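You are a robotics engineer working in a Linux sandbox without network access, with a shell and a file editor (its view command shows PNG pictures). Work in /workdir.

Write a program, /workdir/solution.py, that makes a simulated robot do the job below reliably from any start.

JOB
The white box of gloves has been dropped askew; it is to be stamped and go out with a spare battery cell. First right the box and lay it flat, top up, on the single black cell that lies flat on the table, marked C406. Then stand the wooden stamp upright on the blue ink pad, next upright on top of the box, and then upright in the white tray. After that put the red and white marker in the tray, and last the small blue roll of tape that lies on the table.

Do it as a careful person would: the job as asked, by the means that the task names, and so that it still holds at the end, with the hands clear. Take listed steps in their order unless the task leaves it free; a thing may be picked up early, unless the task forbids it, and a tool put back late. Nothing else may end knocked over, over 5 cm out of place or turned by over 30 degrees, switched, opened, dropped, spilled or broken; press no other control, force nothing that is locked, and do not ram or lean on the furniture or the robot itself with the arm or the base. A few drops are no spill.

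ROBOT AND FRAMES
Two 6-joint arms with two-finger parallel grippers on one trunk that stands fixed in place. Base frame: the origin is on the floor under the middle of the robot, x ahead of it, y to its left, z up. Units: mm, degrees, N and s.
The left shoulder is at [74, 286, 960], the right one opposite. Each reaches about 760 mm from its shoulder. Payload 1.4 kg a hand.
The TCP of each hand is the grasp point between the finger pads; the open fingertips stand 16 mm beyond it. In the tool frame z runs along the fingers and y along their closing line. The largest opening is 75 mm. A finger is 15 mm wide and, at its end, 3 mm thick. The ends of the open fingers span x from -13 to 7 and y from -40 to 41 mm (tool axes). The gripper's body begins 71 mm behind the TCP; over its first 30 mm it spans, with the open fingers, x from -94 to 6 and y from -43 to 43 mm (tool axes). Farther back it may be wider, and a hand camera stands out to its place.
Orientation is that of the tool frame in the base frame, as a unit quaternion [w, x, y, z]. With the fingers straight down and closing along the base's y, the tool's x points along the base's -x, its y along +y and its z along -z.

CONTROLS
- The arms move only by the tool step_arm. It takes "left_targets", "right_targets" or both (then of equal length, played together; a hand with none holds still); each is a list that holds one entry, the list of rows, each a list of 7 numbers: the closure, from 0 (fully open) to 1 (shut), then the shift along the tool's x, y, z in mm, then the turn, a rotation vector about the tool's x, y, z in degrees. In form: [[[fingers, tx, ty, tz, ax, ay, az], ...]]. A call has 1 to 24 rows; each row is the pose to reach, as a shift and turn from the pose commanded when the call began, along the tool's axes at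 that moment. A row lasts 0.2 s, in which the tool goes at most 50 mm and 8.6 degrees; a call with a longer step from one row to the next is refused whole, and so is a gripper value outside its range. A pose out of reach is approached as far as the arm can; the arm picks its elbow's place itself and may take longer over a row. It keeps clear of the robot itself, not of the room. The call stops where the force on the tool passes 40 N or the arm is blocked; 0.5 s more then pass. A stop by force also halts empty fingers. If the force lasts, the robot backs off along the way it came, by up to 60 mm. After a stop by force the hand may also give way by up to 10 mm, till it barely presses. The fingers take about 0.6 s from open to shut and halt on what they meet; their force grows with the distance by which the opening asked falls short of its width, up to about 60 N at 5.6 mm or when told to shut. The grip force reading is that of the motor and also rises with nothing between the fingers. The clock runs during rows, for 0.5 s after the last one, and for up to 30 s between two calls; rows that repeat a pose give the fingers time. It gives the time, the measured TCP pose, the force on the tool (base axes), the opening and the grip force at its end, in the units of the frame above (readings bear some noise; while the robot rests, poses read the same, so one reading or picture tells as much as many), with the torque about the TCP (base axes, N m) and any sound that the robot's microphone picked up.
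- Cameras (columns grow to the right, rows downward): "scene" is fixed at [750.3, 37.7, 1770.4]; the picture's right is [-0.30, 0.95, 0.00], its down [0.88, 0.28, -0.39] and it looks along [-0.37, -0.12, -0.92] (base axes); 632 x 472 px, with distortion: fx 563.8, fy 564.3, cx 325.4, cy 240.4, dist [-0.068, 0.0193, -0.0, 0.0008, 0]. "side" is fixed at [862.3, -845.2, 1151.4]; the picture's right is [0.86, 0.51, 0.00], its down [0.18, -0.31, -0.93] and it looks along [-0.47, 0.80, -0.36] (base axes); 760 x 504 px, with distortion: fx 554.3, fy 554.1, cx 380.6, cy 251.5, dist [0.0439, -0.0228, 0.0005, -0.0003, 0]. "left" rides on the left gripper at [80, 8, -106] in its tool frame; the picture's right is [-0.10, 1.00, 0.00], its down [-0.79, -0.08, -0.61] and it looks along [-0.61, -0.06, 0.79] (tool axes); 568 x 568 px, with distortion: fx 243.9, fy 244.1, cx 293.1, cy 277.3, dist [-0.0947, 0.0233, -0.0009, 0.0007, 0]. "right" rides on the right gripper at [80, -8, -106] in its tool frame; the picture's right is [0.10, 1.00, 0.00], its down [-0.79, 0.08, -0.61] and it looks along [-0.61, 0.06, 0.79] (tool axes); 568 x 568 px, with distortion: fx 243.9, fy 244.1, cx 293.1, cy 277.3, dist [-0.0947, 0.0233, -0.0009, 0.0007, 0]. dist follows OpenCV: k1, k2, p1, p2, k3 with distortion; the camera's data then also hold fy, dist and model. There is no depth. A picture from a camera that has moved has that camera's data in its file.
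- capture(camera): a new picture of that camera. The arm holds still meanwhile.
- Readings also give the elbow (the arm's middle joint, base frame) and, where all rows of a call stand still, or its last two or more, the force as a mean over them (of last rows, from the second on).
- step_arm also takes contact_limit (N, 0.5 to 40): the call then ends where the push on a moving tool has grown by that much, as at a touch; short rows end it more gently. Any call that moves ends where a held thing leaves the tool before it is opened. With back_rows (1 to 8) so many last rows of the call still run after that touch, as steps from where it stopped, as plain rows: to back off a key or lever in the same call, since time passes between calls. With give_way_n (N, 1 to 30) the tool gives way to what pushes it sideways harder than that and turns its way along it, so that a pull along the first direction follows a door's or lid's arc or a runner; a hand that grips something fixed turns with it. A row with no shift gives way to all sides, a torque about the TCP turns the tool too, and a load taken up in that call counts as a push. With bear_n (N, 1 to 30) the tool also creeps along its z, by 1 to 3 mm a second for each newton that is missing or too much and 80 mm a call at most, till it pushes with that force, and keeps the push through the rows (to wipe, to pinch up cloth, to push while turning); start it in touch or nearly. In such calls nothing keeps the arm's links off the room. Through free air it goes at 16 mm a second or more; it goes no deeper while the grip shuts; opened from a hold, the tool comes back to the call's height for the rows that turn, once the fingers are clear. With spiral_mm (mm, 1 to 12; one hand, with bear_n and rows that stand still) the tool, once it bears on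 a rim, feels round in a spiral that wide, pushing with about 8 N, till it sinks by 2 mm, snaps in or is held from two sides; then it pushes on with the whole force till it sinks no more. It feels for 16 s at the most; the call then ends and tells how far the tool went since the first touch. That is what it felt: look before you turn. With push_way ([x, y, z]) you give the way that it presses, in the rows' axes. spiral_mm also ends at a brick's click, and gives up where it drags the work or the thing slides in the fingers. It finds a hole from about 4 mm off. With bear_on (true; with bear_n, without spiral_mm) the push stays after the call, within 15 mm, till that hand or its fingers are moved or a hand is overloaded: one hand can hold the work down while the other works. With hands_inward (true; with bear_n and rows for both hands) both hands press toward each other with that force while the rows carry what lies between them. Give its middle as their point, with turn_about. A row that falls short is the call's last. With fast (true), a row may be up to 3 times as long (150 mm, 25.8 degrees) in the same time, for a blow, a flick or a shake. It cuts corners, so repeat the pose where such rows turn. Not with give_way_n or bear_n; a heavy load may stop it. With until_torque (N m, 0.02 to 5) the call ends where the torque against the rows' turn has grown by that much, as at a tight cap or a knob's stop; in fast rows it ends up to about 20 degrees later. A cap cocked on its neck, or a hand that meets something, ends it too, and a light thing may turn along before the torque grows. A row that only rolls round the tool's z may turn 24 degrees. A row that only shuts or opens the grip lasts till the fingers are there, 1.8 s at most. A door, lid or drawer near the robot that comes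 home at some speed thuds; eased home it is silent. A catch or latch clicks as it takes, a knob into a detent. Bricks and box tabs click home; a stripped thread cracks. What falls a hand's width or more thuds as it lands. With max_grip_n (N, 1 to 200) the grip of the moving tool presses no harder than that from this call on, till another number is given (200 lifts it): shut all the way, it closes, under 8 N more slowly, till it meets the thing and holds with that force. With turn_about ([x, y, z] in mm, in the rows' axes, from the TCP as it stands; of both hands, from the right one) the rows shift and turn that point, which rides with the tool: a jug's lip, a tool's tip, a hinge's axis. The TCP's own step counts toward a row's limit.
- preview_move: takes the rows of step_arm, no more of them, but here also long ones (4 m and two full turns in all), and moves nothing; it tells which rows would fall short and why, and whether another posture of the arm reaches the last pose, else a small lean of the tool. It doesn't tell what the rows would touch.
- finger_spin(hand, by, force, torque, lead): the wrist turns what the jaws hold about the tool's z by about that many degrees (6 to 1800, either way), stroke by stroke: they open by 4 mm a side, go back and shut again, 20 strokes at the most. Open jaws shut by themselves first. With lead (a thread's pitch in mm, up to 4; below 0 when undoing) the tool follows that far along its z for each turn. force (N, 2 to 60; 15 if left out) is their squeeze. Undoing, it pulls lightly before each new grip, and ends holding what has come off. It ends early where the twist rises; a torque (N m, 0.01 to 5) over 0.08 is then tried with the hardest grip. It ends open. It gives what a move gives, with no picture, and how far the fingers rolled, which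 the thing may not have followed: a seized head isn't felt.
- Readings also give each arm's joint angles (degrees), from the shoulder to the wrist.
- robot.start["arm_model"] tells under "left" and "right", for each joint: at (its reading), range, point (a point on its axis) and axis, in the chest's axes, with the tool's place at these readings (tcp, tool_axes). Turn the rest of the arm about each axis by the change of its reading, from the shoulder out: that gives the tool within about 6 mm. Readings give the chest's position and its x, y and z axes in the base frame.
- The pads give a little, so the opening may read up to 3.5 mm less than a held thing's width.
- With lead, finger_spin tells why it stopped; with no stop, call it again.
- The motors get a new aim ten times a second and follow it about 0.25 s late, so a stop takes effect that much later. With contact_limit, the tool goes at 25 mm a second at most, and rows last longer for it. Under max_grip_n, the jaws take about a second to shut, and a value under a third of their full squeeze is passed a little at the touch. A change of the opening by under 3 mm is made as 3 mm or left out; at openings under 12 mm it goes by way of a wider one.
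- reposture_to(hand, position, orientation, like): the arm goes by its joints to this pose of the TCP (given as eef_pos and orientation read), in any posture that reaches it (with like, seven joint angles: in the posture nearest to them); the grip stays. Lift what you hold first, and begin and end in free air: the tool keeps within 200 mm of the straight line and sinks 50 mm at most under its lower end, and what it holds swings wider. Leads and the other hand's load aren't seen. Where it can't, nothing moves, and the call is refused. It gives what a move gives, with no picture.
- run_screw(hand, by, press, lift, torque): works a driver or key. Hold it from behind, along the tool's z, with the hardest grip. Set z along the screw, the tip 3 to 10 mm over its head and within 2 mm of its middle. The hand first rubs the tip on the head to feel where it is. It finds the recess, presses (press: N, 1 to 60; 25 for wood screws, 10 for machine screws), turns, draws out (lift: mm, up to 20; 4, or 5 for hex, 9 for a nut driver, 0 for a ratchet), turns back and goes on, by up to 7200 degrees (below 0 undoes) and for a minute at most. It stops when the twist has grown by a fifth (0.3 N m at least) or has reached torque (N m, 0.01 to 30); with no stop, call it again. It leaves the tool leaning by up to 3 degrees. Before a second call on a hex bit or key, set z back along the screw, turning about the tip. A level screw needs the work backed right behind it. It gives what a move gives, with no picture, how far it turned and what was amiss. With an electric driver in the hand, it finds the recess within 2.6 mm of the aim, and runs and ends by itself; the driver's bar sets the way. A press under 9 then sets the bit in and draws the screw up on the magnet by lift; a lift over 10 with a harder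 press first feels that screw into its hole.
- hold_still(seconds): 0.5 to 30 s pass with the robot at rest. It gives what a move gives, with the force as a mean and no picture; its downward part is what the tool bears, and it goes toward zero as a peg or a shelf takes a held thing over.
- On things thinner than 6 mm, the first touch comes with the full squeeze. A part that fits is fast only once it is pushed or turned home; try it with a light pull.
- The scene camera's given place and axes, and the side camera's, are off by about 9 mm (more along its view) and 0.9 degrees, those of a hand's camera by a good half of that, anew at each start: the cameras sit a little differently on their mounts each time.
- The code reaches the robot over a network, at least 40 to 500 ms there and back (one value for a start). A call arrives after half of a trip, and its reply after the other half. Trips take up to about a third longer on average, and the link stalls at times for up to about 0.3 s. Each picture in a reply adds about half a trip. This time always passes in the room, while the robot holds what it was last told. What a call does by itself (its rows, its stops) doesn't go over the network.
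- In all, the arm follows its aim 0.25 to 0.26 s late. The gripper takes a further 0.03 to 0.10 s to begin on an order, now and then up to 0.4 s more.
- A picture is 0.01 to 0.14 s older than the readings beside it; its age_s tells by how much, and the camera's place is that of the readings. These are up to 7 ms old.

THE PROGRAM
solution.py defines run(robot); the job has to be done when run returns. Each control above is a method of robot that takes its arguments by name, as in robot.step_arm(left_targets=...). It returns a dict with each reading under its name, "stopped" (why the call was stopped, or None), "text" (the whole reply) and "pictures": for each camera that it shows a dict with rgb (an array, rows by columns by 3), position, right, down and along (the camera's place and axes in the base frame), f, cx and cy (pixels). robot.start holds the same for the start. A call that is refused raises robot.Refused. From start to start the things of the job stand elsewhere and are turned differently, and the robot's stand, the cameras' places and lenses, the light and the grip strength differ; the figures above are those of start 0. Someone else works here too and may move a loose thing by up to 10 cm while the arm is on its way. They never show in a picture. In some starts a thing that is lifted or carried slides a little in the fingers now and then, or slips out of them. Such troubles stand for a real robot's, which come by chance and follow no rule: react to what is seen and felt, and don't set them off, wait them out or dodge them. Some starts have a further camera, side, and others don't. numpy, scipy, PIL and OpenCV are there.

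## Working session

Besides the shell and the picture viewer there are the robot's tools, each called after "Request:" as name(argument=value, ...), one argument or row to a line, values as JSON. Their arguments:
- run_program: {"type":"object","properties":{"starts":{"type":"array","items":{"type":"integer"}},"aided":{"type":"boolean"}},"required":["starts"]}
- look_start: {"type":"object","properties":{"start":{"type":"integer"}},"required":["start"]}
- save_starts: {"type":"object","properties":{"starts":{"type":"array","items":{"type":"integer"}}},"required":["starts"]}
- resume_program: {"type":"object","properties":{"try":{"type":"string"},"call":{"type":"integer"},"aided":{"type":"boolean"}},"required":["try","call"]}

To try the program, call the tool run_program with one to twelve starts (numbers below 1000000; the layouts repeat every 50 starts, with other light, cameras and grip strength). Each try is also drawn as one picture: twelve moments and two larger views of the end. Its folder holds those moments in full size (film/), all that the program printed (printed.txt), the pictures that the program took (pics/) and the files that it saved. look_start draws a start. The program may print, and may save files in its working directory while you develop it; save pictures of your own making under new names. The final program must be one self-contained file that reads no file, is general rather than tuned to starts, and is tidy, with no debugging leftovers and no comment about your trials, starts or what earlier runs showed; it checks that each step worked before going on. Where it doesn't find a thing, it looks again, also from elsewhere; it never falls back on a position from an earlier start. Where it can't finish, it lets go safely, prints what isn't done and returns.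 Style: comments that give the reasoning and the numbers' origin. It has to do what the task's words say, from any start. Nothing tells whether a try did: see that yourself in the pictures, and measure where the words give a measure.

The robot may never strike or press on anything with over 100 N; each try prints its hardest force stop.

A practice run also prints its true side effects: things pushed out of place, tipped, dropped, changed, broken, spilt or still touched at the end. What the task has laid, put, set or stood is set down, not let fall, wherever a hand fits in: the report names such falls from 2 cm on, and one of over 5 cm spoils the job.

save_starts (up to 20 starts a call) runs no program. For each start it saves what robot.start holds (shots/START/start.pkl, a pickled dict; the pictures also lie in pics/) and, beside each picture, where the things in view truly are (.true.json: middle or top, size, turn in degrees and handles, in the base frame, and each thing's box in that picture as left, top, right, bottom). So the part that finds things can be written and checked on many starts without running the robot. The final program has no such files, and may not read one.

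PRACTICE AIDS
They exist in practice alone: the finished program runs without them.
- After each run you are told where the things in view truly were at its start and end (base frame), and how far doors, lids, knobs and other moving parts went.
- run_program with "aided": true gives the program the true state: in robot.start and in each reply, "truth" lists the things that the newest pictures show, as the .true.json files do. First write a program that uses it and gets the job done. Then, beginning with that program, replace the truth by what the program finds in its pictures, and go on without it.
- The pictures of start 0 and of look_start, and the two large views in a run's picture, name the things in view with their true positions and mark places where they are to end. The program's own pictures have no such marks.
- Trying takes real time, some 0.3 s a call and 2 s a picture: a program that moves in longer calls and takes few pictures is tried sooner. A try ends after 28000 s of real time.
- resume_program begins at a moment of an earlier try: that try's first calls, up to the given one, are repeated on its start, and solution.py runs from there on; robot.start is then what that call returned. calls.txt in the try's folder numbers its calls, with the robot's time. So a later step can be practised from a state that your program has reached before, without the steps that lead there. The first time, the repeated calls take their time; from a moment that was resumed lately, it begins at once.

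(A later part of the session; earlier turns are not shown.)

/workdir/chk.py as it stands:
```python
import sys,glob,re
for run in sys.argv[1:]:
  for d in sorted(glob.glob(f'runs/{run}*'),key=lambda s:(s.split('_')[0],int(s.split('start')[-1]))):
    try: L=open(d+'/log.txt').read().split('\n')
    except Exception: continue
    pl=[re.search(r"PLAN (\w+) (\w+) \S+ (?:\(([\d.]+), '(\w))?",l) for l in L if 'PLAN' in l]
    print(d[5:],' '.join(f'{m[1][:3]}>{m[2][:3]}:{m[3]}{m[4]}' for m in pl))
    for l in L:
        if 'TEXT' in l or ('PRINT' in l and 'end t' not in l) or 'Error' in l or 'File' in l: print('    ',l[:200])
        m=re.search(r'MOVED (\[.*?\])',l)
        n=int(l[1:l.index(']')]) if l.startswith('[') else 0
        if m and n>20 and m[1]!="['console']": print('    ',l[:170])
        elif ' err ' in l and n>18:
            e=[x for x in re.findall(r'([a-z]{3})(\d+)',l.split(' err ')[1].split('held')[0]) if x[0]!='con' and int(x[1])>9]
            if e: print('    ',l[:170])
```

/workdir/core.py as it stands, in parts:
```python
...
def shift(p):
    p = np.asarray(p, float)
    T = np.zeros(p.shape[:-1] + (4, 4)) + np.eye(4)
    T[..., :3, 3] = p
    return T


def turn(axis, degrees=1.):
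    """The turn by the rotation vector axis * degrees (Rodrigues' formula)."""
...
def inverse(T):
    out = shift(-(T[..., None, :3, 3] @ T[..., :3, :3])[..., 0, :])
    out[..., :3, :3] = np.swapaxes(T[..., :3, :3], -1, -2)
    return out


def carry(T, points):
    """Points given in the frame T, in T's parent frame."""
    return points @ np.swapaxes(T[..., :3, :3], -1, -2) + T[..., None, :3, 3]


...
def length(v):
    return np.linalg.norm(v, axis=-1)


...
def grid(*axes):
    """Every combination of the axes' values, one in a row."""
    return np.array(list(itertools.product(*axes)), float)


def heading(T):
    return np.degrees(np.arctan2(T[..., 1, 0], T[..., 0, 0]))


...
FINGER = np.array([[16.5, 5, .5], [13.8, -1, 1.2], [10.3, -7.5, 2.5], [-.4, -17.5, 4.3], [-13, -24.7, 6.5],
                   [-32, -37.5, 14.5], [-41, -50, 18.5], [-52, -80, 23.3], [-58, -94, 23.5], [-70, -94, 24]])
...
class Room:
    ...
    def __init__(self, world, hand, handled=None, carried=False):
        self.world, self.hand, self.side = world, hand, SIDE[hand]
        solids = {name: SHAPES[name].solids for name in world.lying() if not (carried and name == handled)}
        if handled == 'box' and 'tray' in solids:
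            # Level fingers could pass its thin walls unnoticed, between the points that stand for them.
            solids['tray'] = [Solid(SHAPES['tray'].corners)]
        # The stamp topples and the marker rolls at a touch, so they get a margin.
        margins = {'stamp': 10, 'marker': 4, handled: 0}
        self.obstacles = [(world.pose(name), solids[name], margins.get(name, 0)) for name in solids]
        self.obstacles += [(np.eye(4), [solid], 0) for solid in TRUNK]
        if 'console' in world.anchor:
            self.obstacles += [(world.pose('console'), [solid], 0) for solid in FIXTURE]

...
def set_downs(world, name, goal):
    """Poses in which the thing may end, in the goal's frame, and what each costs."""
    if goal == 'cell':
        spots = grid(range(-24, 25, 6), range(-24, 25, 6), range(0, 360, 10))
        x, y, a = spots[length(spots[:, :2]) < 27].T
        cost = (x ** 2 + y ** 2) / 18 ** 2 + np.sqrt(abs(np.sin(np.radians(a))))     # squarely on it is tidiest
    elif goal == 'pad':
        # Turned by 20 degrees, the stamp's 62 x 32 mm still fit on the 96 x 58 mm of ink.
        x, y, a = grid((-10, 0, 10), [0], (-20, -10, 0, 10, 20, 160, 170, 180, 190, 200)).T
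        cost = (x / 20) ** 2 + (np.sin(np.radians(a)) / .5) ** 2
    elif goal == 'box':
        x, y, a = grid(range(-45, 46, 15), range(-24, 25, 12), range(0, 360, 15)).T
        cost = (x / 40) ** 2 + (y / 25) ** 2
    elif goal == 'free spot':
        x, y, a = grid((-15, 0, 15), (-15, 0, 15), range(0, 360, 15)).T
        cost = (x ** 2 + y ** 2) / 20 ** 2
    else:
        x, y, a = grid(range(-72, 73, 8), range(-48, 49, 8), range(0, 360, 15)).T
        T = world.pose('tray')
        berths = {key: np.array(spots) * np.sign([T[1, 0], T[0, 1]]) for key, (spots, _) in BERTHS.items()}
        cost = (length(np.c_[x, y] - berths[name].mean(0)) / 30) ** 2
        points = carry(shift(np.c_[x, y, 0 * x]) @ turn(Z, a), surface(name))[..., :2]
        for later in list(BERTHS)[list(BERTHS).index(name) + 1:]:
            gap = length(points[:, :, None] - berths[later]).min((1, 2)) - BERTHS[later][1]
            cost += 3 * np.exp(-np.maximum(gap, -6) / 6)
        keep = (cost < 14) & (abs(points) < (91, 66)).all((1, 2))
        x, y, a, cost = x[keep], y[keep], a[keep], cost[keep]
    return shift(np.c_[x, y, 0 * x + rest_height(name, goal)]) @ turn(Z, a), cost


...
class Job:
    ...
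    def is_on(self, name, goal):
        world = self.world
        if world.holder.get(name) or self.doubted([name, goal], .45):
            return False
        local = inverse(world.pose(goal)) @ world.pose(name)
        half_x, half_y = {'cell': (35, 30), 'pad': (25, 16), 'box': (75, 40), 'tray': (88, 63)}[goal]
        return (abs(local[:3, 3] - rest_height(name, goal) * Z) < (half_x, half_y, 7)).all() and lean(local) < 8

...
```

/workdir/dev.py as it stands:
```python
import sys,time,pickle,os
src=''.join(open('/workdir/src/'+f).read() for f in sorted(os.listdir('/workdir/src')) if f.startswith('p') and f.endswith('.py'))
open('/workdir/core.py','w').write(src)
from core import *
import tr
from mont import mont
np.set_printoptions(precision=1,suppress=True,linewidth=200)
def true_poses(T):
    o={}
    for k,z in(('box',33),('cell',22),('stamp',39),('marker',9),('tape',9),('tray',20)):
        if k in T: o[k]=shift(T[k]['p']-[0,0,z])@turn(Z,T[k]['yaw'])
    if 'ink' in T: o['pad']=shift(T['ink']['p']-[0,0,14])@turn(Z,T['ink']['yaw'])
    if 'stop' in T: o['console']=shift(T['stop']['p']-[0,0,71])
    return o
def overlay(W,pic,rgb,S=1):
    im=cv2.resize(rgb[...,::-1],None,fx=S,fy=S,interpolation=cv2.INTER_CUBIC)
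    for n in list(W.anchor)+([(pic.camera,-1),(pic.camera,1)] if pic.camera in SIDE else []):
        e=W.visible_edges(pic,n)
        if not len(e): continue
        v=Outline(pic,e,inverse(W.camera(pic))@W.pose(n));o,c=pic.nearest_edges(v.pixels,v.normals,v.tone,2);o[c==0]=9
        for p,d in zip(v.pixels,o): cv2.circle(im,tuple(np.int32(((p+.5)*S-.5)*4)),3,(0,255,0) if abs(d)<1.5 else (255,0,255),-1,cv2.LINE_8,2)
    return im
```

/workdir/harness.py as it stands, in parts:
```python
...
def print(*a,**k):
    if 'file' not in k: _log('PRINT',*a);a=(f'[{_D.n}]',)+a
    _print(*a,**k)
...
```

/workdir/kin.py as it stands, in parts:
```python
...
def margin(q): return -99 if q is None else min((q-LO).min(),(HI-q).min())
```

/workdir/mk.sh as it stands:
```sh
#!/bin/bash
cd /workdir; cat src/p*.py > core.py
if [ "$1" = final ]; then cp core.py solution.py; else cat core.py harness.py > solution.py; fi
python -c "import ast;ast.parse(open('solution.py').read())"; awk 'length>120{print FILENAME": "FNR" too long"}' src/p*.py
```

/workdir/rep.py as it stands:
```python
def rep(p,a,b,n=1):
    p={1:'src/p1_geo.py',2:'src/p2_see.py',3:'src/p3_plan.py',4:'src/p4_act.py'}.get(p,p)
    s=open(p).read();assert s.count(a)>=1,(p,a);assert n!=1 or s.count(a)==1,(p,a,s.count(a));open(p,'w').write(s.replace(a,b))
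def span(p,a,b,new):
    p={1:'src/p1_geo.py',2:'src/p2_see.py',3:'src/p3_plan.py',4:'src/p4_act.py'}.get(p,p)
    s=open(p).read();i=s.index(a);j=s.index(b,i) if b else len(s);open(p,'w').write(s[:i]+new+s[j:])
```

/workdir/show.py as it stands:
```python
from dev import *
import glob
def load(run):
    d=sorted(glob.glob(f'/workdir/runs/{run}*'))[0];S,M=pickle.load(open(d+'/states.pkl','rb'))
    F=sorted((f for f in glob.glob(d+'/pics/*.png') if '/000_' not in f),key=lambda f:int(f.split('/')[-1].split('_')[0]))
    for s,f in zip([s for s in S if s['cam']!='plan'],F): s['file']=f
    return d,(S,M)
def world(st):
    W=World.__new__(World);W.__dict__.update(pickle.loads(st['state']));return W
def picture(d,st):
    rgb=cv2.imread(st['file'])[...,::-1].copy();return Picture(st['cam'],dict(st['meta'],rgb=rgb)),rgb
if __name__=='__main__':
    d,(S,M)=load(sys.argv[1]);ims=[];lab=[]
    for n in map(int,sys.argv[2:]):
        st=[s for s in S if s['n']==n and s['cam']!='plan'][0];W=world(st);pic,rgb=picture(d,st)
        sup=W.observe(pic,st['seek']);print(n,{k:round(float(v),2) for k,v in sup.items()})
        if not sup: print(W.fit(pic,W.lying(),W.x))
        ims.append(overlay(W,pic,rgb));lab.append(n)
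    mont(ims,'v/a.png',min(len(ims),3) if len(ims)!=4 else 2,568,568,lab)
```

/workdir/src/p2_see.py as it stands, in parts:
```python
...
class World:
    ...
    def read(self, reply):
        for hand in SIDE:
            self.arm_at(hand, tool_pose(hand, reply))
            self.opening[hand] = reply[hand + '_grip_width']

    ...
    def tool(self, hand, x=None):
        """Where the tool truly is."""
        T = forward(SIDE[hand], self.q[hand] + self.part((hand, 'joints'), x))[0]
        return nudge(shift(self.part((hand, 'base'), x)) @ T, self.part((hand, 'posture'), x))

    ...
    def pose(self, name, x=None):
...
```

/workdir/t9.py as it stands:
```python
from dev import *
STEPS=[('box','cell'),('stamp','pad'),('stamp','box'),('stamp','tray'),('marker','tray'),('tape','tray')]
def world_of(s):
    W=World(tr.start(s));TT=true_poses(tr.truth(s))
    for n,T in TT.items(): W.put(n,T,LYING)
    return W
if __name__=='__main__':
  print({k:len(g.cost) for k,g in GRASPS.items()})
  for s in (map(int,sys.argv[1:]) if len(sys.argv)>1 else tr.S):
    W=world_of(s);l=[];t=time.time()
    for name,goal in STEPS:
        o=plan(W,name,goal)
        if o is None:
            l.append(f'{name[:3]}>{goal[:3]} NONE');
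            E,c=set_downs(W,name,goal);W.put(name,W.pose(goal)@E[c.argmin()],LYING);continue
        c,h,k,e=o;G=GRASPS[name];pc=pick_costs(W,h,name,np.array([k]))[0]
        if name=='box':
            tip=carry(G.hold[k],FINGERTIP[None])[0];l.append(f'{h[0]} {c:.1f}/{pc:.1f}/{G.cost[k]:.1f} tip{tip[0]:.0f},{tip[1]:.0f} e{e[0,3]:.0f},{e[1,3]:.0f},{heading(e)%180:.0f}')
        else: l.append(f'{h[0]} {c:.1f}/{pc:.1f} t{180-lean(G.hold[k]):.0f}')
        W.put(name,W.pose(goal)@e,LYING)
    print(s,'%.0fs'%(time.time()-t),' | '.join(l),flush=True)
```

```bash
cd /workdir && export OMP_NUM_THREADS=1 OPENBLAS_NUM_THREADS=1; python chk.py 027 | cut -c1-200 | grep -v "look" ; awk -F'[][]' '$2>=88 && $2<=146' runs/027_start74/log.txt | cut -c1-200; cat mv.py t24.py gap.py
```

```text
027_start37 box>cel:3.9r sta>pad:0.5r sta>box:0.8r sta>tra:1.0r mar>tra:9.2l tap>tra:3.1l
027_start38 box>cel:3.3r sta>pad:0.6r sta>box:1.2r sta>tra:1.3r mar>tra:8.3l tap>tra:5.9r
027_start39 box>cel:4.9r sta>pad:0.6r sta>box:1.1r sta>tra:1.2r mar>tra:6.6l tap>tra:2.7l
027_start55 box>cel:26.3l sta>fre:0.3l box>cel:20.5l mar>fre:2.0l box>cel:11.7l sta>pad:1.5l sta>box:0.4r sta>tra:0.6r mar>tra:4.3r tap>tra:3.6l
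     [112] PRINT Trying again: the box has not come to rest on the cell.
     [127] PRINT Trying again: the box has not come to rest on the cell.
027_start74 box>cel:21.8l sta>fre:0.5l box>cel:15.0r mar>fre:2.1r box>cel:10.5l sta>pad:1.5r sta>box:0.4r sta>tra:0.5r mar>tra:5.7l tap>tra:3.3l
     [124] PRINT Trying again: the box has not come to rest on the cell.
     [141] PRINT Trying again: the box has not come to rest on the cell.
     [157] PRINT Trying again: the box has not come to rest on the cell.
     [173] PRINT Trying again: the box has not come to rest on the cell.
     [190] PRINT Trying again: the box has not come to rest on the cell.
027_start77 box>cel:3.6r sta>pad:0.5r sta>box:1.5r sta>tra:1.6r mar>tra:9.5l tap>tra:13.9l
027_start80 box>cel:6.9r sta>pad:0.7r sta>box:0.9r sta>tra:1.2r mar>tra:6.1l tap>tra:3.3l
     [39] TEXT stopped in row 16 (right hand): the arm was blocked; the commanded pose is now the measured one ['stopped in row 16 (right hand): the arm was blocked; the commanded pose is now the meas
     [40] PRINT Trying again: the right arm fell short (stopped in row 16 (right hand): the arm was blocked; the commanded pose is now the measured one).
027_start84 box>cel:6.8r sta>pad:0.4r sta>box:0.7r sta>tra:0.8r mar>tra:6.0l tap>tra:3.9l
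[90] look right 0.7s box94 sta98 mar89 tap100 tra95  d 1.7 0.3 err 
[90] PLAN box cell 3.1s (10.5, 'left', 9997, array([99. , 44.1, 32. ]), array([24., 12.]), -50)
[90] BARE box cell 3.6s (10.5, 'left', 9997, array([99. , 44.1, 32. ]), array([24., 12.]), -50)
[98] look left 1.4s box96 sta98 mar71 con98 tra100  d 2.3 0.3 err 
[99]  bring 1 miss [-0.7  1.9 -0. ] 0.9 z 793
[100] look left 1.4s box98 sta98 mar80 tra100  d 1.9 0.2 err 
[102]  bring 2 miss [-0.5 -0.5 -0.6] 0.5 z 793
[103] look left 1.4s box97 sta98 mar75 tra100  d 2.5 0.2 err 
[104]  bring 1 miss [-0.2  0.4  1.7] 0.5 z 793
[105] look left 1.4s box96 sta95 mar70 tra100  d 0.9 0.3 err 
[106]  bring 1 miss [-0.2  0.3 -0.2] 0.3 z 793
[108] look left 1.4s box96 sta95 mar67 tra100  d 0.7 0.2 err 
[110]  bring 1 miss [ 1.  -0.9 -2.1] 1.4 z 848
[111] look left 1.0s sta97 mar89 con99 tra90 box92  d 0.8 0.3 err  held box (array([499., -14., 845.]), -84.0, 2) est tilt 2 w 66.0
[114] look scene 0.9s pad100 sta100 mar100 tap100 con100 cel88 tra100 box99  d 0.0 0.0 err  held box (array([ 519., -258.,  850.]), -114.0, 1) est tilt 1 w 66.0
[115] look left 1.3s cel100 tra98 box92  d 1.1 0.6 err cel4 held box (array([ 519., -258.,  850.]), -114.0, 1) est tilt 1 w 66.0
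[116]  bring 1 miss [ 0.4 -1.   4.4] 0.7 z 844
[117] look left 1.2s cel100 tra97 box93  d 0.7 0.2 err cel4 held box (array([ 518., -262.,  847.]), -115.0, 0) est tilt 0 w 66.0
[118]  bring 1 miss [-0.3  0.6  1.5] 0.3 z 821
[119] look left 1.4s cel96 tra98 box95  d 0.5 0.5 err cel4 held box (array([ 517., -261.,  819.]), -116.0, 0) est tilt 1 w 66.0
[121]  bring 2 miss [ 0.5 -1.5  6. ] 1.2 z 809
[124] look left 1.5s cel96 tra98 box95  d 2.3 1.1 err cel4 held box (array([ 520., -263.,  813.]), -115.0, 0) est tilt 0 w 65.8
[124] PRINT Trying again: the box has not come to rest on the cell.
[126] look scene 0.9s pad100 sta100 mar100 tap100 con100 cel94 tra100 box99  d 0.0 0.0 err  held box (array([ 520., -263.,  813.]), -115.0, 0) est tilt 0 w 65.8
[127] look left 1.3s cel96 tra97 box92  d 0.8 0.3 err cel4 held box (array([ 520., -263.,  813.]), -115.0, 0) est tilt 0 w 65.8
[131] look scene 1.7s pad100 sta100 mar70 tap100 con100 cel92 tra100 box100  d 0.0 0.0 err cel4 held box (array([ 522., -259.,  847.]), -135.0, 1) est tilt 1 w 66.0
[132] look left 0.8s cel100 tra92 box91  d 0.9 0.8 err cel4 held box (array([ 522., -259.,  847.]), -135.0, 1) est tilt 1 w 66.0
[133]  bring 1 miss [ 0.5 -0.2  2.3] 0.4 z 844
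[134] look left 0.8s cel100 tra91 box91  d 1.8 0.3 err cel4 held box (array([ 522., -261.,  845.]), -136.0, 0) est tilt 0 w 66.0
[135]  bring 1 miss [1.  0.3 2.7] 0.2 z 821
[136] look left 1.7s cel96 tra95 box87  d 1.2 0.4 err cel4 held box (array([ 523., -259.,  822.]), -136.0, 0) est tilt 0 w 66.0
[138]  bring 2 miss [ 1.  -2.  10.9] 2.2 z 809
[141] look left 1.5s cel96 tra95 box87  d 2.4 1.0 err cel4 held box (array([ 529., -262.,  821.]), -135.0, 2) est tilt 2 w 65.8
[141] PRINT Trying again: the box has not come to rest on the cell.
[143] look scene 2.2s pad99 sta100 mar66 tap100 con100 cel87 tra100 box98  d 0.0 0.0 err cel4 held box (array([ 530., -262.,  821.]), -135.0, 2) est tilt 2 w 65.8
[144] look left 1.6s cel96 tra95 box84  d 0.8 0.2 err cel4 held box (array([ 530., -262.,  821.]), -135.0, 2) est tilt 2 w 65.8
from show import *
d,(S,M)=load(sys.argv[1]);a,b=int(sys.argv[2]),int(sys.argv[3])
for n,h,a0,q0,a1,q1,hold,f,w in M:
    if a<=n<=b: print(n,h[0],'aim',a1,'q',q1,'tcp',forward(SIDE[h],q1)[0][:3,3],'F',f,w)
from show import *
for run in sys.argv[1:]:
  for dd in sorted(glob.glob(f'runs/{run}*')):
    d,(S,M)=load(dd[5:])
    S=[s for s in S if s['cam']!='plan'];o=[]
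    for i in range(1,len(S)):
        a,b=(pickle.loads(S[k]['state'])['holder'] for k in (i-1,i))
        for n,h in a.items():
            if h and not b[n]:
                s=S[i-1];W=world(s);W.trust={**dict.fromkeys(THINGS,0.),**W.trust};pic,rgb=picture(d,s);W.observe(pic,s['seek']);T=W.pose(n);H=W.tool(h)
                z=W.floor_under(n,T[None,:2,3])[0];P=shift(np.r_[T[:2,3],z])@turn(Z,heading(T))@inverse(T)@H
                o.append(f'{n[:3]} {H[2,3]-P[2,3]:.0f}/{lean(T):.0f}')
    print(dd[5:],' | '.join(o),flush=True)
from show import *
def upd(W):
    W.trust={**dict.fromkeys(THINGS,0.),**W.trust};W.troubles=getattr(W,'troubles',[]);return W
def gaps(W,h,least=12):
    T=W.tool(h);f=FINGER_POINTS+W.opening[h]/2*Y;P=np.vstack([f,f*[1,-1,1]]);C,R=W.balls(h)
    P3=np.vstack([carry(T,P),C]);R=np.r_[np.zeros(len(P)),R];L0=carry(inverse(T),P3)
    g=P3[:,2]-R-720;o=[f'table {g.min():.0f} {L0[g.argmin()]}']
    for n in W.lying():
        L=carry(inverse(W.pose(n)),P3);g=np.min([(L@s.planes[:,:3].T+s.planes[:,3]).max(1) for s in SHAPES[n].solids],0)-R
        if g.min()<least: o.append(f'{n} {g.min():.0f} tool{L0[g.argmin()]} at{L[g.argmin()]}')
    return ' | '.join(o)
if __name__=='__main__':
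    d,(S,M)=load(sys.argv[1]);ims=[]
    for n in map(int,sys.argv[2:]):
        st=[s for s in S if s['n']==n and s['cam']!='plan'][0];W=upd(world(st));pic,rgb=picture(d,st);W.observe(pic,st['seek'])
        print(n,'tcp',W.tool(pic.camera)[:3,3],'tilt %.0f'%(180-lean(W.tool(pic.camera))),gaps(W,pic.camera));ims.append(overlay(W,pic,rgb))
    mont(ims,'v/a.png',min(len(ims),3) if len(ims)!=4 else 2,568,568,sys.argv[2:])
```

```bash
cd /workdir && export OMP_NUM_THREADS=1 OPENBLAS_NUM_THREADS=1; python mv.py 027_start74 112 141 | cut -c1-200; python gap.py 027_start74 119 124 141 157 190 ; ls runs/027_start74/pics | sed -n '55,90p' | tr '\n' ' '; grep -E "^\[(19[0-9]|20[0-9]|21[0-2])\]" runs/027_start74/log.txt | cut -c1-200
```

```text
112 l aim [ 59.8  72.4  56.4 -34.9 146.6 -79.3] q [ 59.5  73.6  58.  -29.2 146.2 -80.6] tcp [ 515.3 -153.8  881.3] F [-4.4, 6.9, -0.8] 66.0
113 l aim [ 59.4  77.1  54.2 -37.3 146.6 -79.3] q [ 59.4  78.2  56.2 -31.4 146.2 -80.7] tcp [ 516.  -151.6  848.9] F [-4.1, 7.1, -0.8] 66.0
116 l aim [ 59.5  78.6  53.8 -39.2 145.5 -79.2] q [ 59.4  79.7  55.2 -32.9 145.2 -80.5] tcp [ 516.6 -155.8  842.5] F [-7.3, 13.0, 1.9] 66.0
118 l aim [ 59.4  82.9  51.1 -40.7 145.1 -79.5] q [ 59.4  83.7  53.2 -35.  144.8 -81. ] tcp [ 515.9 -154.8  816.1] F [-3.9, 6.2, -0.4] 66.0
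120 l aim [ 59.4  85.7  48.2 -41.1 145.4 -79.7] q [ 59.4  86.3  50.2 -35.8 145.1 -81.2] tcp [ 516.8 -156.4  808.7] F [-4.8, 6.8, 0.9] 66.0
121 l aim [ 59.4  85.9  48.7 -40.3 144.9 -79.5] q [ 59.4  86.7  49.7 -35.9 145.1 -81.4] tcp [ 517.2 -157.2  808.8] F [-0.9, 0.3, -1.7] 66.0
122 l aim [ 59.6  89.5  48.7 -33.6 144.3 -80.1] q [ 59.6  87.1  48.8 -35.1 145.5 -81.9] tcp [ 516.2 -158.   807.8] F [-5.1, 5.0, 7.1] 65.8
123 l aim [ 59.6  86.9  48.5 -32.6 145.5 -79.5] q [ 59.6  86.8  48.5 -33.2 145.8 -80.8] tcp [ 516.2 -158.   808.7] F [4.3, -6.2, -2.9] 65.8
128 l aim [ 59.6  78.4  51.2 -36.7 146.4 -79.5] q [ 59.4  81.1  53.2 -31.2 145.5 -80.8] tcp [ 517.3 -156.6  836.4] F [-2.0, 3.0, -3.9] 66.0
129 l aim [ 52.1  65.5  70.7 -48.8 117.9 -85.3] q [ 52.2  68.8  71.6 -42.2 117.9 -86.4] tcp [ 560.7 -154.9  872.8] F [4.0, -5.3, -7.6] 66.0
130 l aim [ 52.5  71.9  68.1 -51.4 118.5 -84.9] q [ 52.4  72.9  70.2 -43.9 118.3 -86.2] tcp [ 558.2 -154.3  842.7] F [-7.2, 8.7, 1.2] 66.0
133 l aim [ 52.   73.1  67.3 -52.1 117.5 -84.1] q [ 52.2  74.1  69.3 -45.  117.7 -85.7] tcp [ 560.1 -155.3  838.4] F [-5.5, 4.5, -0.1] 66.0
135 l aim [ 51.7  77.2  64.9 -54.1 117.2 -84.9] q [ 51.9  78.1  67.  -46.8 117.3 -86. ] tcp [ 561.8 -153.8  815.5] F [-4.2, 3.9, -0.1] 66.0
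137 l aim [ 51.8  79.8  62.9 -54.6 116.8 -84. ] q [ 51.9  80.4  64.9 -49.1 117.1 -85.8] tcp [ 563.1 -156.4  811.5] F [-4.7, 4.6, 1.1] 66.0
138 l aim [ 51.8  80.   63.4 -52.4 116.7 -84.7] q [ 51.9  80.5  64.8 -49.  116.9 -85.8] tcp [ 563.3 -156.8  811. ] F [-9.2, 9.6, 4.1] 66.0
139 l aim [ 52.3  83.7  63.2 -45.4 117.3 -84.9] q [ 52.2  81.2  63.3 -48.  117.3 -85.9] tcp [ 563.1 -160.1  809.5] F [-3.4, 5.6, 8.1] 65.8
140 l aim [ 52.2  81.   63.  -45.5 117.3 -83.5] q [ 52.1  80.9  63.2 -47.  117.6 -84.7] tcp [ 563.9 -159.2  809.4] F [1.0, -1.0, -1.0] 65.8
119 tcp [ 507.8 -154.5  822.3] tilt 84 table 51 [-79.2 -56.2 -51.7] | cell 9 tool[-47.5 -54.1 -46.9] at[99.8 71.1 52.7]
124 tcp [ 509.1 -156.8  814.9] tilt 84 table 44 [-79.2 -56.1 -51.7] | cell 3 tool[-46.7 -50.3 -38.6] at[93.9 61.7 48.2]
141 tcp [ 556.5 -157.   819.3] tilt 86 table 47 [  8.  -56.3 -54.4] | cell 4 tool[-72.1 -56.4 -57.2] at[93.5 53.7 49.2]
157 tcp [ 537.5 -147.3  819.3] tilt 86 table 47 [  8.  -56.2 -54.4] | cell 3 tool[-66.9 -56.2 -54.4] at[93.8 59.2 48.1]
190 tcp [ 589.7 -167.5  818.5] tilt 87 table 45 [  8.  -56.2 -54.4] | cell 3 tool[-66.9 -56.2 -54.4] at[93.6 20.8 48.3]
096_scene.json 096_scene.png 097_right.json 097_right.png 099_right.json 099_right.png 102_right.json 102_right.png 107_right.json 107_right.png 110_right.json 110_right.png 120_left.json 120_left.png 122_left.json 122_left.png 126_left.json 126_left.png 128_left.json 128_left.png 131_left.json 131_left.png 135_left.json 135_left.png 138_scene.json 138_scene.png 139_left.json 139_left.png 141_left.json 141_left.png 143_left.json 143_left.png 149_left.json 149_left.png 151_scene.json 151_scene.png [190] look left 1.6s cel79 tra73 box87  d 1.1 0.6 err box4 cel4 held box (array([ 542., -266.,  822.]), -146.0, 3) est tilt 3 w 65.6
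[190] PRINT Trying again: the box has not come to rest on the cell.
[192] look scene 1.9s pad99 sta100 mar64 tap75 con100 cel91 tra100 box93  d 0.0 0.0 err cel4 held box (array([ 543., -266.,  822.]), -146.0, 3) est tilt 3 w 65.6
[193] look left 1.2s cel79 tra76 box88  d 0.8 0.2 err cel4 held box (array([ 543., -266.,  822.]), -146.0, 3) est tilt 3 w 65.6
[196] look scene 1.1s pad100 sta100 mar100 tap100 con100 cel90 tra100 box99  d 0.0 0.0 err cel4 held box (array([ 521., -253.,  845.]), -116.0, 1) est tilt 1 w 65.6
[197] look left 1.8s cel100 tra98 box89  d 0.8 0.5 err cel4 held box (array([ 521., -253.,  846.]), -116.0, 1) est tilt 1 w 65.6
[199] look scene 0.9s pad100 sta100 mar100 tap100 con100 cel92 tra100 box99  d 0.0 0.0 err cel4 held box (array([ 513., -271.,  864.]), -116.0, 1) est tilt 1 w 65.6
[200] look left 1.1s pad100 cel90 tra96 box89  d 0.6 0.6 err cel4 held box (array([ 513., -271.,  864.]), -116.0, 1) est tilt 1 w 65.6
[202] look scene 0.9s pad100 sta100 mar100 tap100 con100 cel91 tra100 box99  d 0.0 0.0 err cel4 held box (array([ 521., -253.,  839.]), -116.0, 2) est tilt 2 w 65.6
[203]  bring 1 miss [-0.4 -0.6  0.7] 0.2 z 844
[204] look left 1.6s cel100 tra97 box87  d 1.5 0.4 err cel4 held box (array([ 521., -254.,  844.]), -116.0, 1) est tilt 1 w 65.6
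[207]  bring 3 miss [-0.2  0.2 -0.1] 0.1 z 821
[208] look left 1.5s cel91 tra98 box93  d 0.7 0.3 err cel4 held box (array([ 521., -254.,  819.]), -116.0, 0) est tilt 0 w 65.6
[210]  bring 2 miss [-0.5  0.6 -1.1] 0.5 z 809
```

View /workdir/v/a.png

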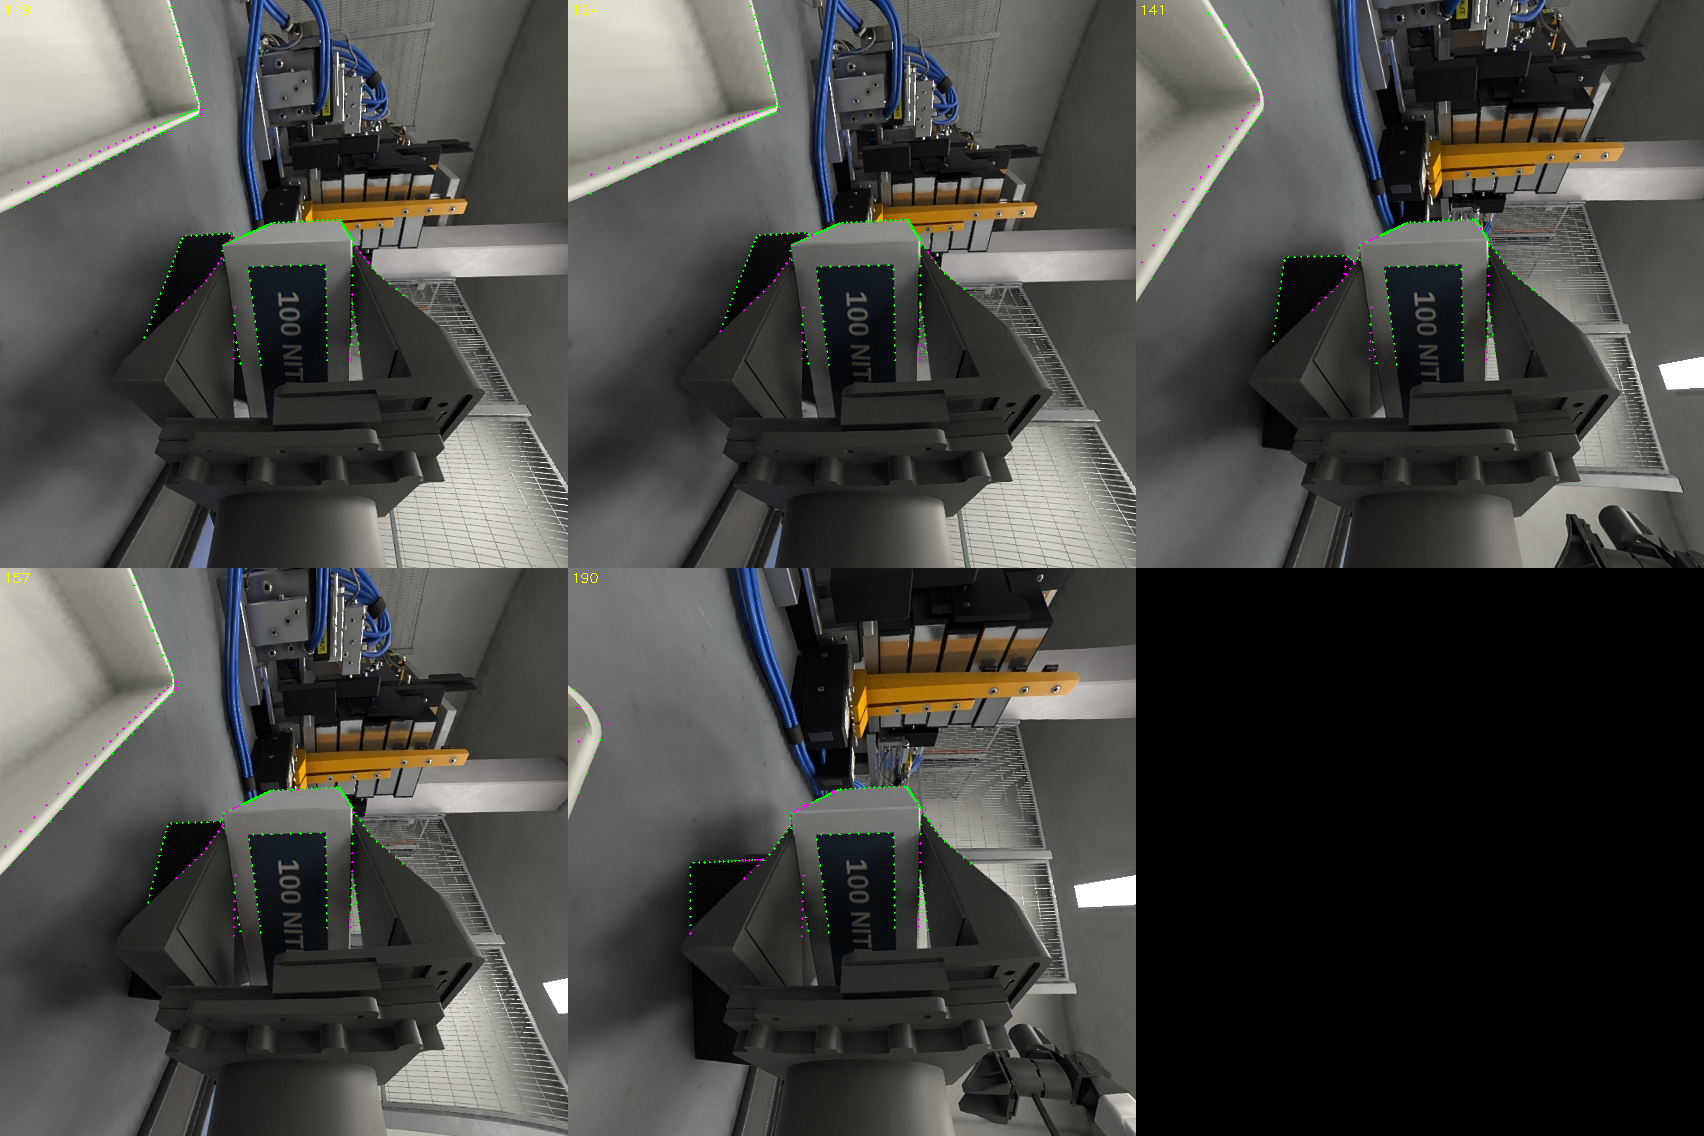

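```bash
cd /workdir && export OMP_NUM_THREADS=1 OPENBLAS_NUM_THREADS=1; cat t23.py; python - <<'E'
import cv2
a=cv2.imread('start0/pics/000_scene.png');print(a.shape)
b=cv2.imread('runs/027_start74/film.png');print(b.shape)
cv2.imwrite('v/a.png',cv2.resize(a,None,fx=2,fy=2,interpolation=cv2.INTER_CUBIC))
E
ls runs/027_start74/film
```

```text
from t9 import *
def detail(W,o):
    c,h,k,e=o;G=GRASPS['box'];out=[f'{h[0]} {c:.1f} tip',carry(G.hold[k],FINGERTIP[None])[0,:2],f'g{G.cost[k]:.1f}']
    for T,car in((W.pose('box'),False),(W.pose('cell')@e,True)):
        R=Room(W,h,'box',car);P=stance((T@G.hold[k])[None],G.stand_off(T,np.array([k])));q,rc=R.reach_cost(P)
        out+=[f'| reach {rc[0]:.1f} touch {R.touch_cost(q if car else q[:,:3],75,1.5*car)[0]:.1f} strain {strain_cost(SIDE[h],q[:,-1],G.hold[[k]])[0]:.1f}']
    return out+[f'e {e[0,3]:.0f},{e[1,3]:.0f},{heading(e)%180:.0f}']
for s in map(int,sys.argv[1:]):
    W=world_of(s)
    for it in range(3):
        o=plan(W,'box','cell');print(s,*detail(W,o));b=in_the_way(W,o)
        if not b: break
        T=free_spot(W,*b);print('   move',b[0],T[:2,3]);W.put(b[0],T)
    sv=W.saved();W.anchor={n:T for n,T in W.anchor.items() if n not in SMALL};print('   bare',*detail(W,plan(W,'box','cell')),flush=True)
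(472, 632, 3)
(1000, 1280, 3)
00_0s.png
01_41s.png
02_98s.png
03_153s.png
04_219s.png
05_286s.png
06_359s.png
07_421s.png
08_513s.png
09_582s.png
10_685s.png
11_735s.png
```

View /workdir/v/a.png

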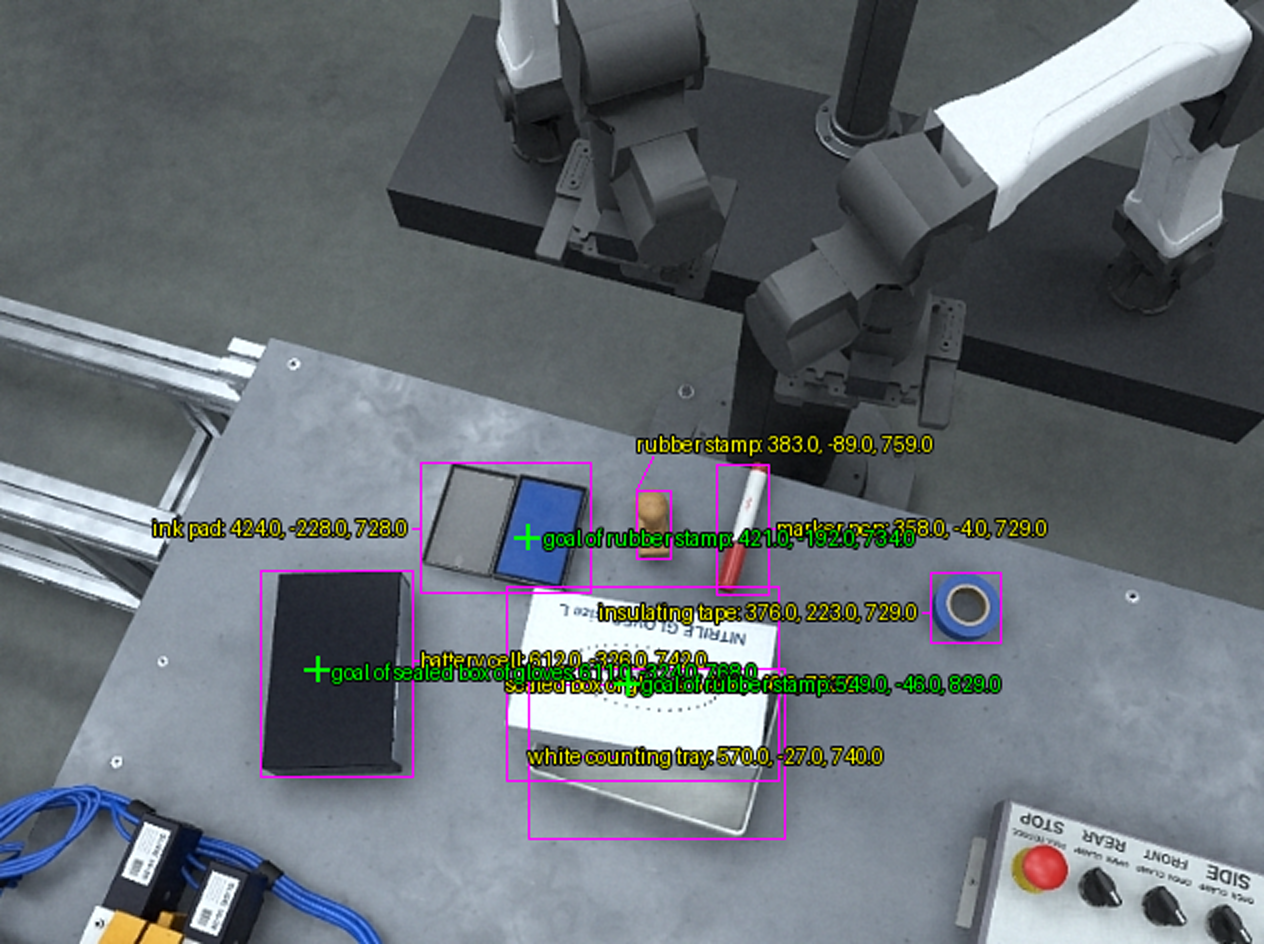

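View /workdir/runs/027_start74/film.png

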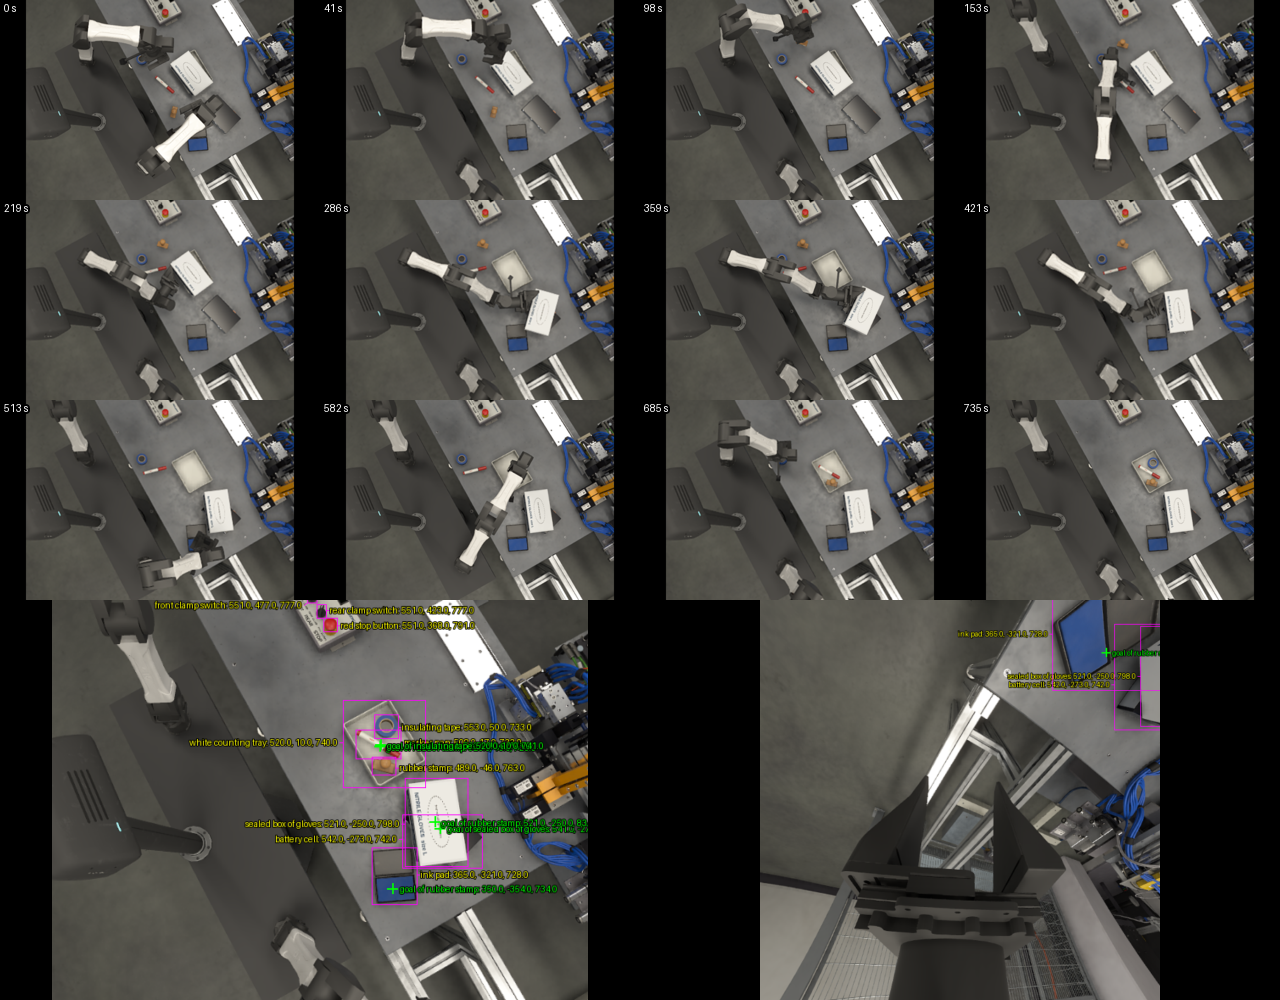

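```bash
cd /workdir && export OMP_NUM_THREADS=1 OPENBLAS_NUM_THREADS=1; python - <<'E'
import json,glob
f=glob.glob('shots/24/*scene*.true.json')+glob.glob('shots/24/pics/*scene*.true.json')
T=json.load(open(f[0]));T=T if isinstance(T,list) else T.get('things',T)
for t in T:
    if 'cell' in t['name'] or 'box' in t['name']: print({k:v for k,v in t.items() if k!='box'})
E
cat > t33.py <<'E'
# box landings: model and true horizontal gap between the lower finger and the cell
from show import *
def dense():
    z=np.linspace(16.5,-70,90);e=np.interp(-z,-FINGER[:,0],FINGER[:,1]);t=np.interp(-z,-FINGER[:,0],FINGER[:,2])
    return np.array([(x,tt,zz) for zz,ee,tt in zip(z,e,t) for x in np.linspace(ee,8,40)])
D=dense()
for d in sorted(sum([glob.glob(f'runs/{a}*') for a in sys.argv[1:]],[])):
    d,(S,M)=load(d[5:]);log=open(d+'/log.txt').read()
    S=[s for s in S if s['cam']!='plan']
    for s,nx in zip(S,S[1:]):
        W=world(s);h=W.holder.get('box')
        bad=f"[{s['n']}] PRINT Trying again: the box has not" in log
        if not h or not (bad or not pickle.loads(nx['state'])['holder']['box']): continue
        W=world(nx) if bad else W
        hold=inverse(W.pose('box'))@W.tool(h)
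        o=[]
        for B,C in ((W.pose('box'),W.pose('cell')),)+(((shift(s['truth']['box'][0]-33*Z)@turn(Z,heading(W.pose('box'))+(s['truth']['box'][1]-heading(W.pose('box'))+90)%180-90),shift(s['truth']['cell'][0]-22*Z)@turn(Z,s['truth']['cell'][1])),) if 'cell' in s['truth'] else ()):
            f=D+33*Y;P=carry(inverse(C)@B@hold,np.vstack([f,f*[1,-1,1]]));P=P[P[:,2]<(inverse(C)@B)[2,3]+5]
            g=np.maximum(abs(P[:,0])-91,abs(P[:,1])-61);k=g.argmin();o.append(f'{g[k]:.1f} at {P[k,:2]}')
        print(d[-11:],s['n'],'BAD' if bad else 'ok ',' | '.join(o),'box z',s['truth']['box'][0][2],flush=True)
E
python t33.py 027 026 025
```

```text
{'name': 'sealed box of gloves', 'centre': [499.0, -9.0, 793.0], 'size': [214.0, 122.0, 66.0], 'yaw': -83.0, 'tilt': 0, 'foot_top_z': [760.0, 826.0]}
{'name': 'battery cell', 'centre': [542.0, -273.0, 742.0], 'size': [182.0, 122.0, 45.0], 'yaw': -75.0, 'tilt': 0, 'foot_top_z': [720.0, 765.0]}
025_start21 57 ok  8.6 at [-99.6  39. ] | 9.1 at [100.1 -39.9] box z 798.0
025_start22 49 ok  13.1 at [-104.1   -8.7] | 16.9 at [-107.9  -10.9] box z 798.0
025_start24 123 BAD 4.2 at [95.2 64.3] | 4.1 at [-95.  -65.1] box z 812.0
025_start24 138 ok  4.0 at [95.  62.7] | 5.9 at [-96.9 -66.4] box z 798.0
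025_start27 51 ok  20.1 at [-54.3 -81.1] | 12.9 at [-52.2 -73.9] box z 797.0
025_start30 55 BAD 16.2 at [-4.7 77.2] | 16.6 at [  5.1 -77.6] box z 801.0
025_start30 70 ok  12.9 at [102.8  73.9] | 13.5 at [-104.4  -74.5] box z 800.0
/025_start5 87 ok  13.8 at [-104.8   23.4] | 9.8 at [100.8 -28.6] box z 797.0
026_start23 48 ok  14.1 at [-92.   75.1] | 13.3 at [-92.8  74.3] box z 797.0
026_start25 49 ok  15.2 at [-49.4 -76.2] | 19.6 at [-48.3 -80.6] box z 797.0
026_start28 53 ok  11.8 at [-102.8  -23. ] | 11.6 at [102.6  22.3] box z 797.0
026_start29 51 ok  10.6 at [-101.6   30. ] | 10.8 at [101.8 -34.5] box z 798.0
026_start31 49 ok  9.6 at [-100.6   54.3] | 8.4 at [ 99.4 -55.7] box z 798.0
026_start32 74 ok  11.3 at [-102.3  -30.1] | 8.0 at [-99.  -30.7] box z 797.0
026_start33 53 ok  21.1 at [-60.6 -82.1] | 23.4 at [-56.6 -84.4] box z 797.0
026_start36 49 ok  24.8 at [-45.4 -85.8] | 27.9 at [-43.3 -88.9] box z 797.0
027_start37 51 ok  14.2 at [-104.1   75.2] | 10.5 at [-101.5   71.5] box z 797.0
027_start38 49 ok  17.1 at [-77.3  78.1] | 21.4 at [ 70.9 -82.4] box z 798.0
027_start39 50 ok  34.1 at [-17.7  95.1] | 33.6 at [ 14.9 -94.6] box z 798.0
027_start55 112 BAD -2.2 at [-88.8  58.2] | 1.2 at [ 91.6 -62.2] box z 821.0
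027_start55 127 BAD -3.6 at [-86.6  57.4] | -0.4 at [ 90.3 -60.6] box z 823.0
027_start55 142 ok  3.7 at [-94.7  63.4] | 6.4 at [ 97.4 -65.7] box z 797.0
027_start74 124 BAD 2.8 at [93.8 62.6] | 3.1 at [-94.1 -63.1] box z 813.0
027_start74 141 BAD -5.7 at [85.3 53.6] | -3.6 at [-86.5 -57.4] box z 821.0
027_start74 157 BAD -2.9 at [88.1 57.6] | -0.5 at [-90.5 -58.8] box z 820.0
027_start74 173 BAD -1.2 at [89.8 59.7] | 0.6 at [-90.6 -61.6] box z 815.0
027_start74 190 BAD -10.8 at [80.2 44. ] | -7.0 at [-84.  -45.1] box z 822.0
027_start74 213 ok  4.7 at [94.8 65.7] | 7.0 at [-96.6 -68. ] box z 797.0
027_start77 53 ok  20.7 at [-46.2 -81.7] | 21.0 at [-43.9 -82. ] box z 798.0
027_start80 57 ok  15.1 at [-63.   76.1] | 18.3 at [ 63.9 -79.3] box z 798.0
027_start84 50 ok  15.0 at [-89.6  76. ] | 13.3 at [-88.8  74.3] box z 799.0
```

```bash
cd /workdir && export OMP_NUM_THREADS=1 OPENBLAS_NUM_THREADS=1; python - <<'E'
from rep import *
rep(3,"""        spots = grid(range(-24, 25, 6), range(-24, 25, 6), range(0, 360, 10))
        x, y, a = spots[length(spots[:, :2]) < 27].T
""","""        # The box's middle stays at least 28 mm inside the cell's edges.
        spots = grid(range(-36, 37, 6), range(-30, 31, 6), range(0, 360, 10))
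        x, y, a = spots[length(spots[:, :2]) < 39].T
""")
rep(3,"""        # The stamp topples and the marker rolls at a touch, so they get a margin.
        margins = {'stamp': 10, 'marker': 4, handled: 0}""","""        # The stamp topples and the marker rolls at a touch, and the cell would hold up the finger under the box.
        margins = {'stamp': 10, 'marker': 4, 'cell': 2, handled: 0}""")
rep(4,"{'cell': (35, 30),","{'cell': (50, 40),")
E
./mk.sh; time python t23.py 5 24 30 34 8 14 | cut -c1-200
```

```text
5 l 25.8 tip [ 87.  -44.1] g1.8 | reach 0.7 touch 13.1 strain 0.0 | reach 0.0 touch 7.5 strain 0.5 e -6,-12,30
   move stamp [520. 190.]
5 l 18.8 tip [ 87.  -35.1] g1.3 | reach 0.8 touch 10.5 strain 0.0 | reach 0.0 touch 2.3 strain 1.9 e 6,0,20
   move marker [ 330. -130.]
5 l 12.1 tip [-93.  -44.1] g1.0 | reach 0.9 touch 2.2 strain 0.0 | reach 0.1 touch 2.5 strain 0.0 e 30,-18,60
   bare l 11.6 tip [-99.  -44.1] g1.0 | reach 0.9 touch 1.9 strain 0.0 | reach 0.1 touch 2.3 strain 0.0 e 30,-18,60
24 r 21.0 tip [-79. -44.] g1.0 | reach 1.1 touch 6.2 strain 0.0 | reach 0.4 touch 6.8 strain 0.0 e -30,-6,170
   move stamp [460. 230.]
24 l 13.6 tip [ 79.  -35.1] g0.9 | reach 0.6 touch 3.5 strain 0.0 | reach 0.0 touch 1.6 strain 4.1 e -12,6,100
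   bare l 10.9 tip [-99.  -44.1] g1.0 | reach 0.8 touch 2.0 strain 0.0 | reach 0.0 touch 1.8 strain 0.1 e -30,-18,130
30 r 7.1 tip [-99.  -44.1] g1.0 | reach 0.0 touch 1.9 strain 0.4 | reach 0.0 touch 1.4 strain 0.0 e 0,-6,20
   bare r 4.5 tip [ 81. -47.] g1.2 | reach 0.2 touch 1.1 strain 0.3 | reach 0.0 touch 0.3 strain 0.0 e 6,-6,160
34 r 9.3 tip [ 90. -41.] g1.4 | reach 1.6 touch 1.0 strain 0.0 | reach 1.5 touch 2.2 strain 0.0 e -12,6,160
   bare l 7.6 tip [-99.  -44.1] g1.3 | reach 0.0 touch 1.4 strain 0.0 | reach 0.1 touch 1.1 strain 0.1 e 24,12,160
8 r 10.8 tip [86. 41.] g2.3 | reach 0.3 touch 6.6 strain 0.0 | reach 0.0 touch 0.2 strain 0.0 e -12,0,160
   move stamp [320.  30.]
8 r 4.9 tip [ 81. -53.] g1.5 | reach 0.3 touch 1.0 strain 0.0 | reach 0.0 touch 0.9 strain 0.0 e 0,6,160
   bare r 4.9 tip [ 81. -53.] g1.5 | reach 0.3 touch 1.0 strain 0.0 | reach 0.0 touch 0.9 strain 0.0 e 0,6,160
14 r 11.4 tip [ 99. -40.] g3.0 | reach 1.1 touch 4.0 strain 0.0 | reach 0.4 touch 0.3 strain 0.2 e 0,-12,160
   move stamp [380. 130.]
14 r 4.2 tip [86.  1.] g0.6 | reach 0.2 touch 1.7 strain 0.0 | reach 0.0 touch 0.3 strain 0.0 e 0,0,110
   bare r 4.2 tip [86.  1.] g0.6 | reach 0.2 touch 1.7 strain 0.0 | reach 0.0 touch 0.3 strain 0.0 e 0,0,110
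real	2m47.216s
user	2m41.940s
sys	0m5.209s
```

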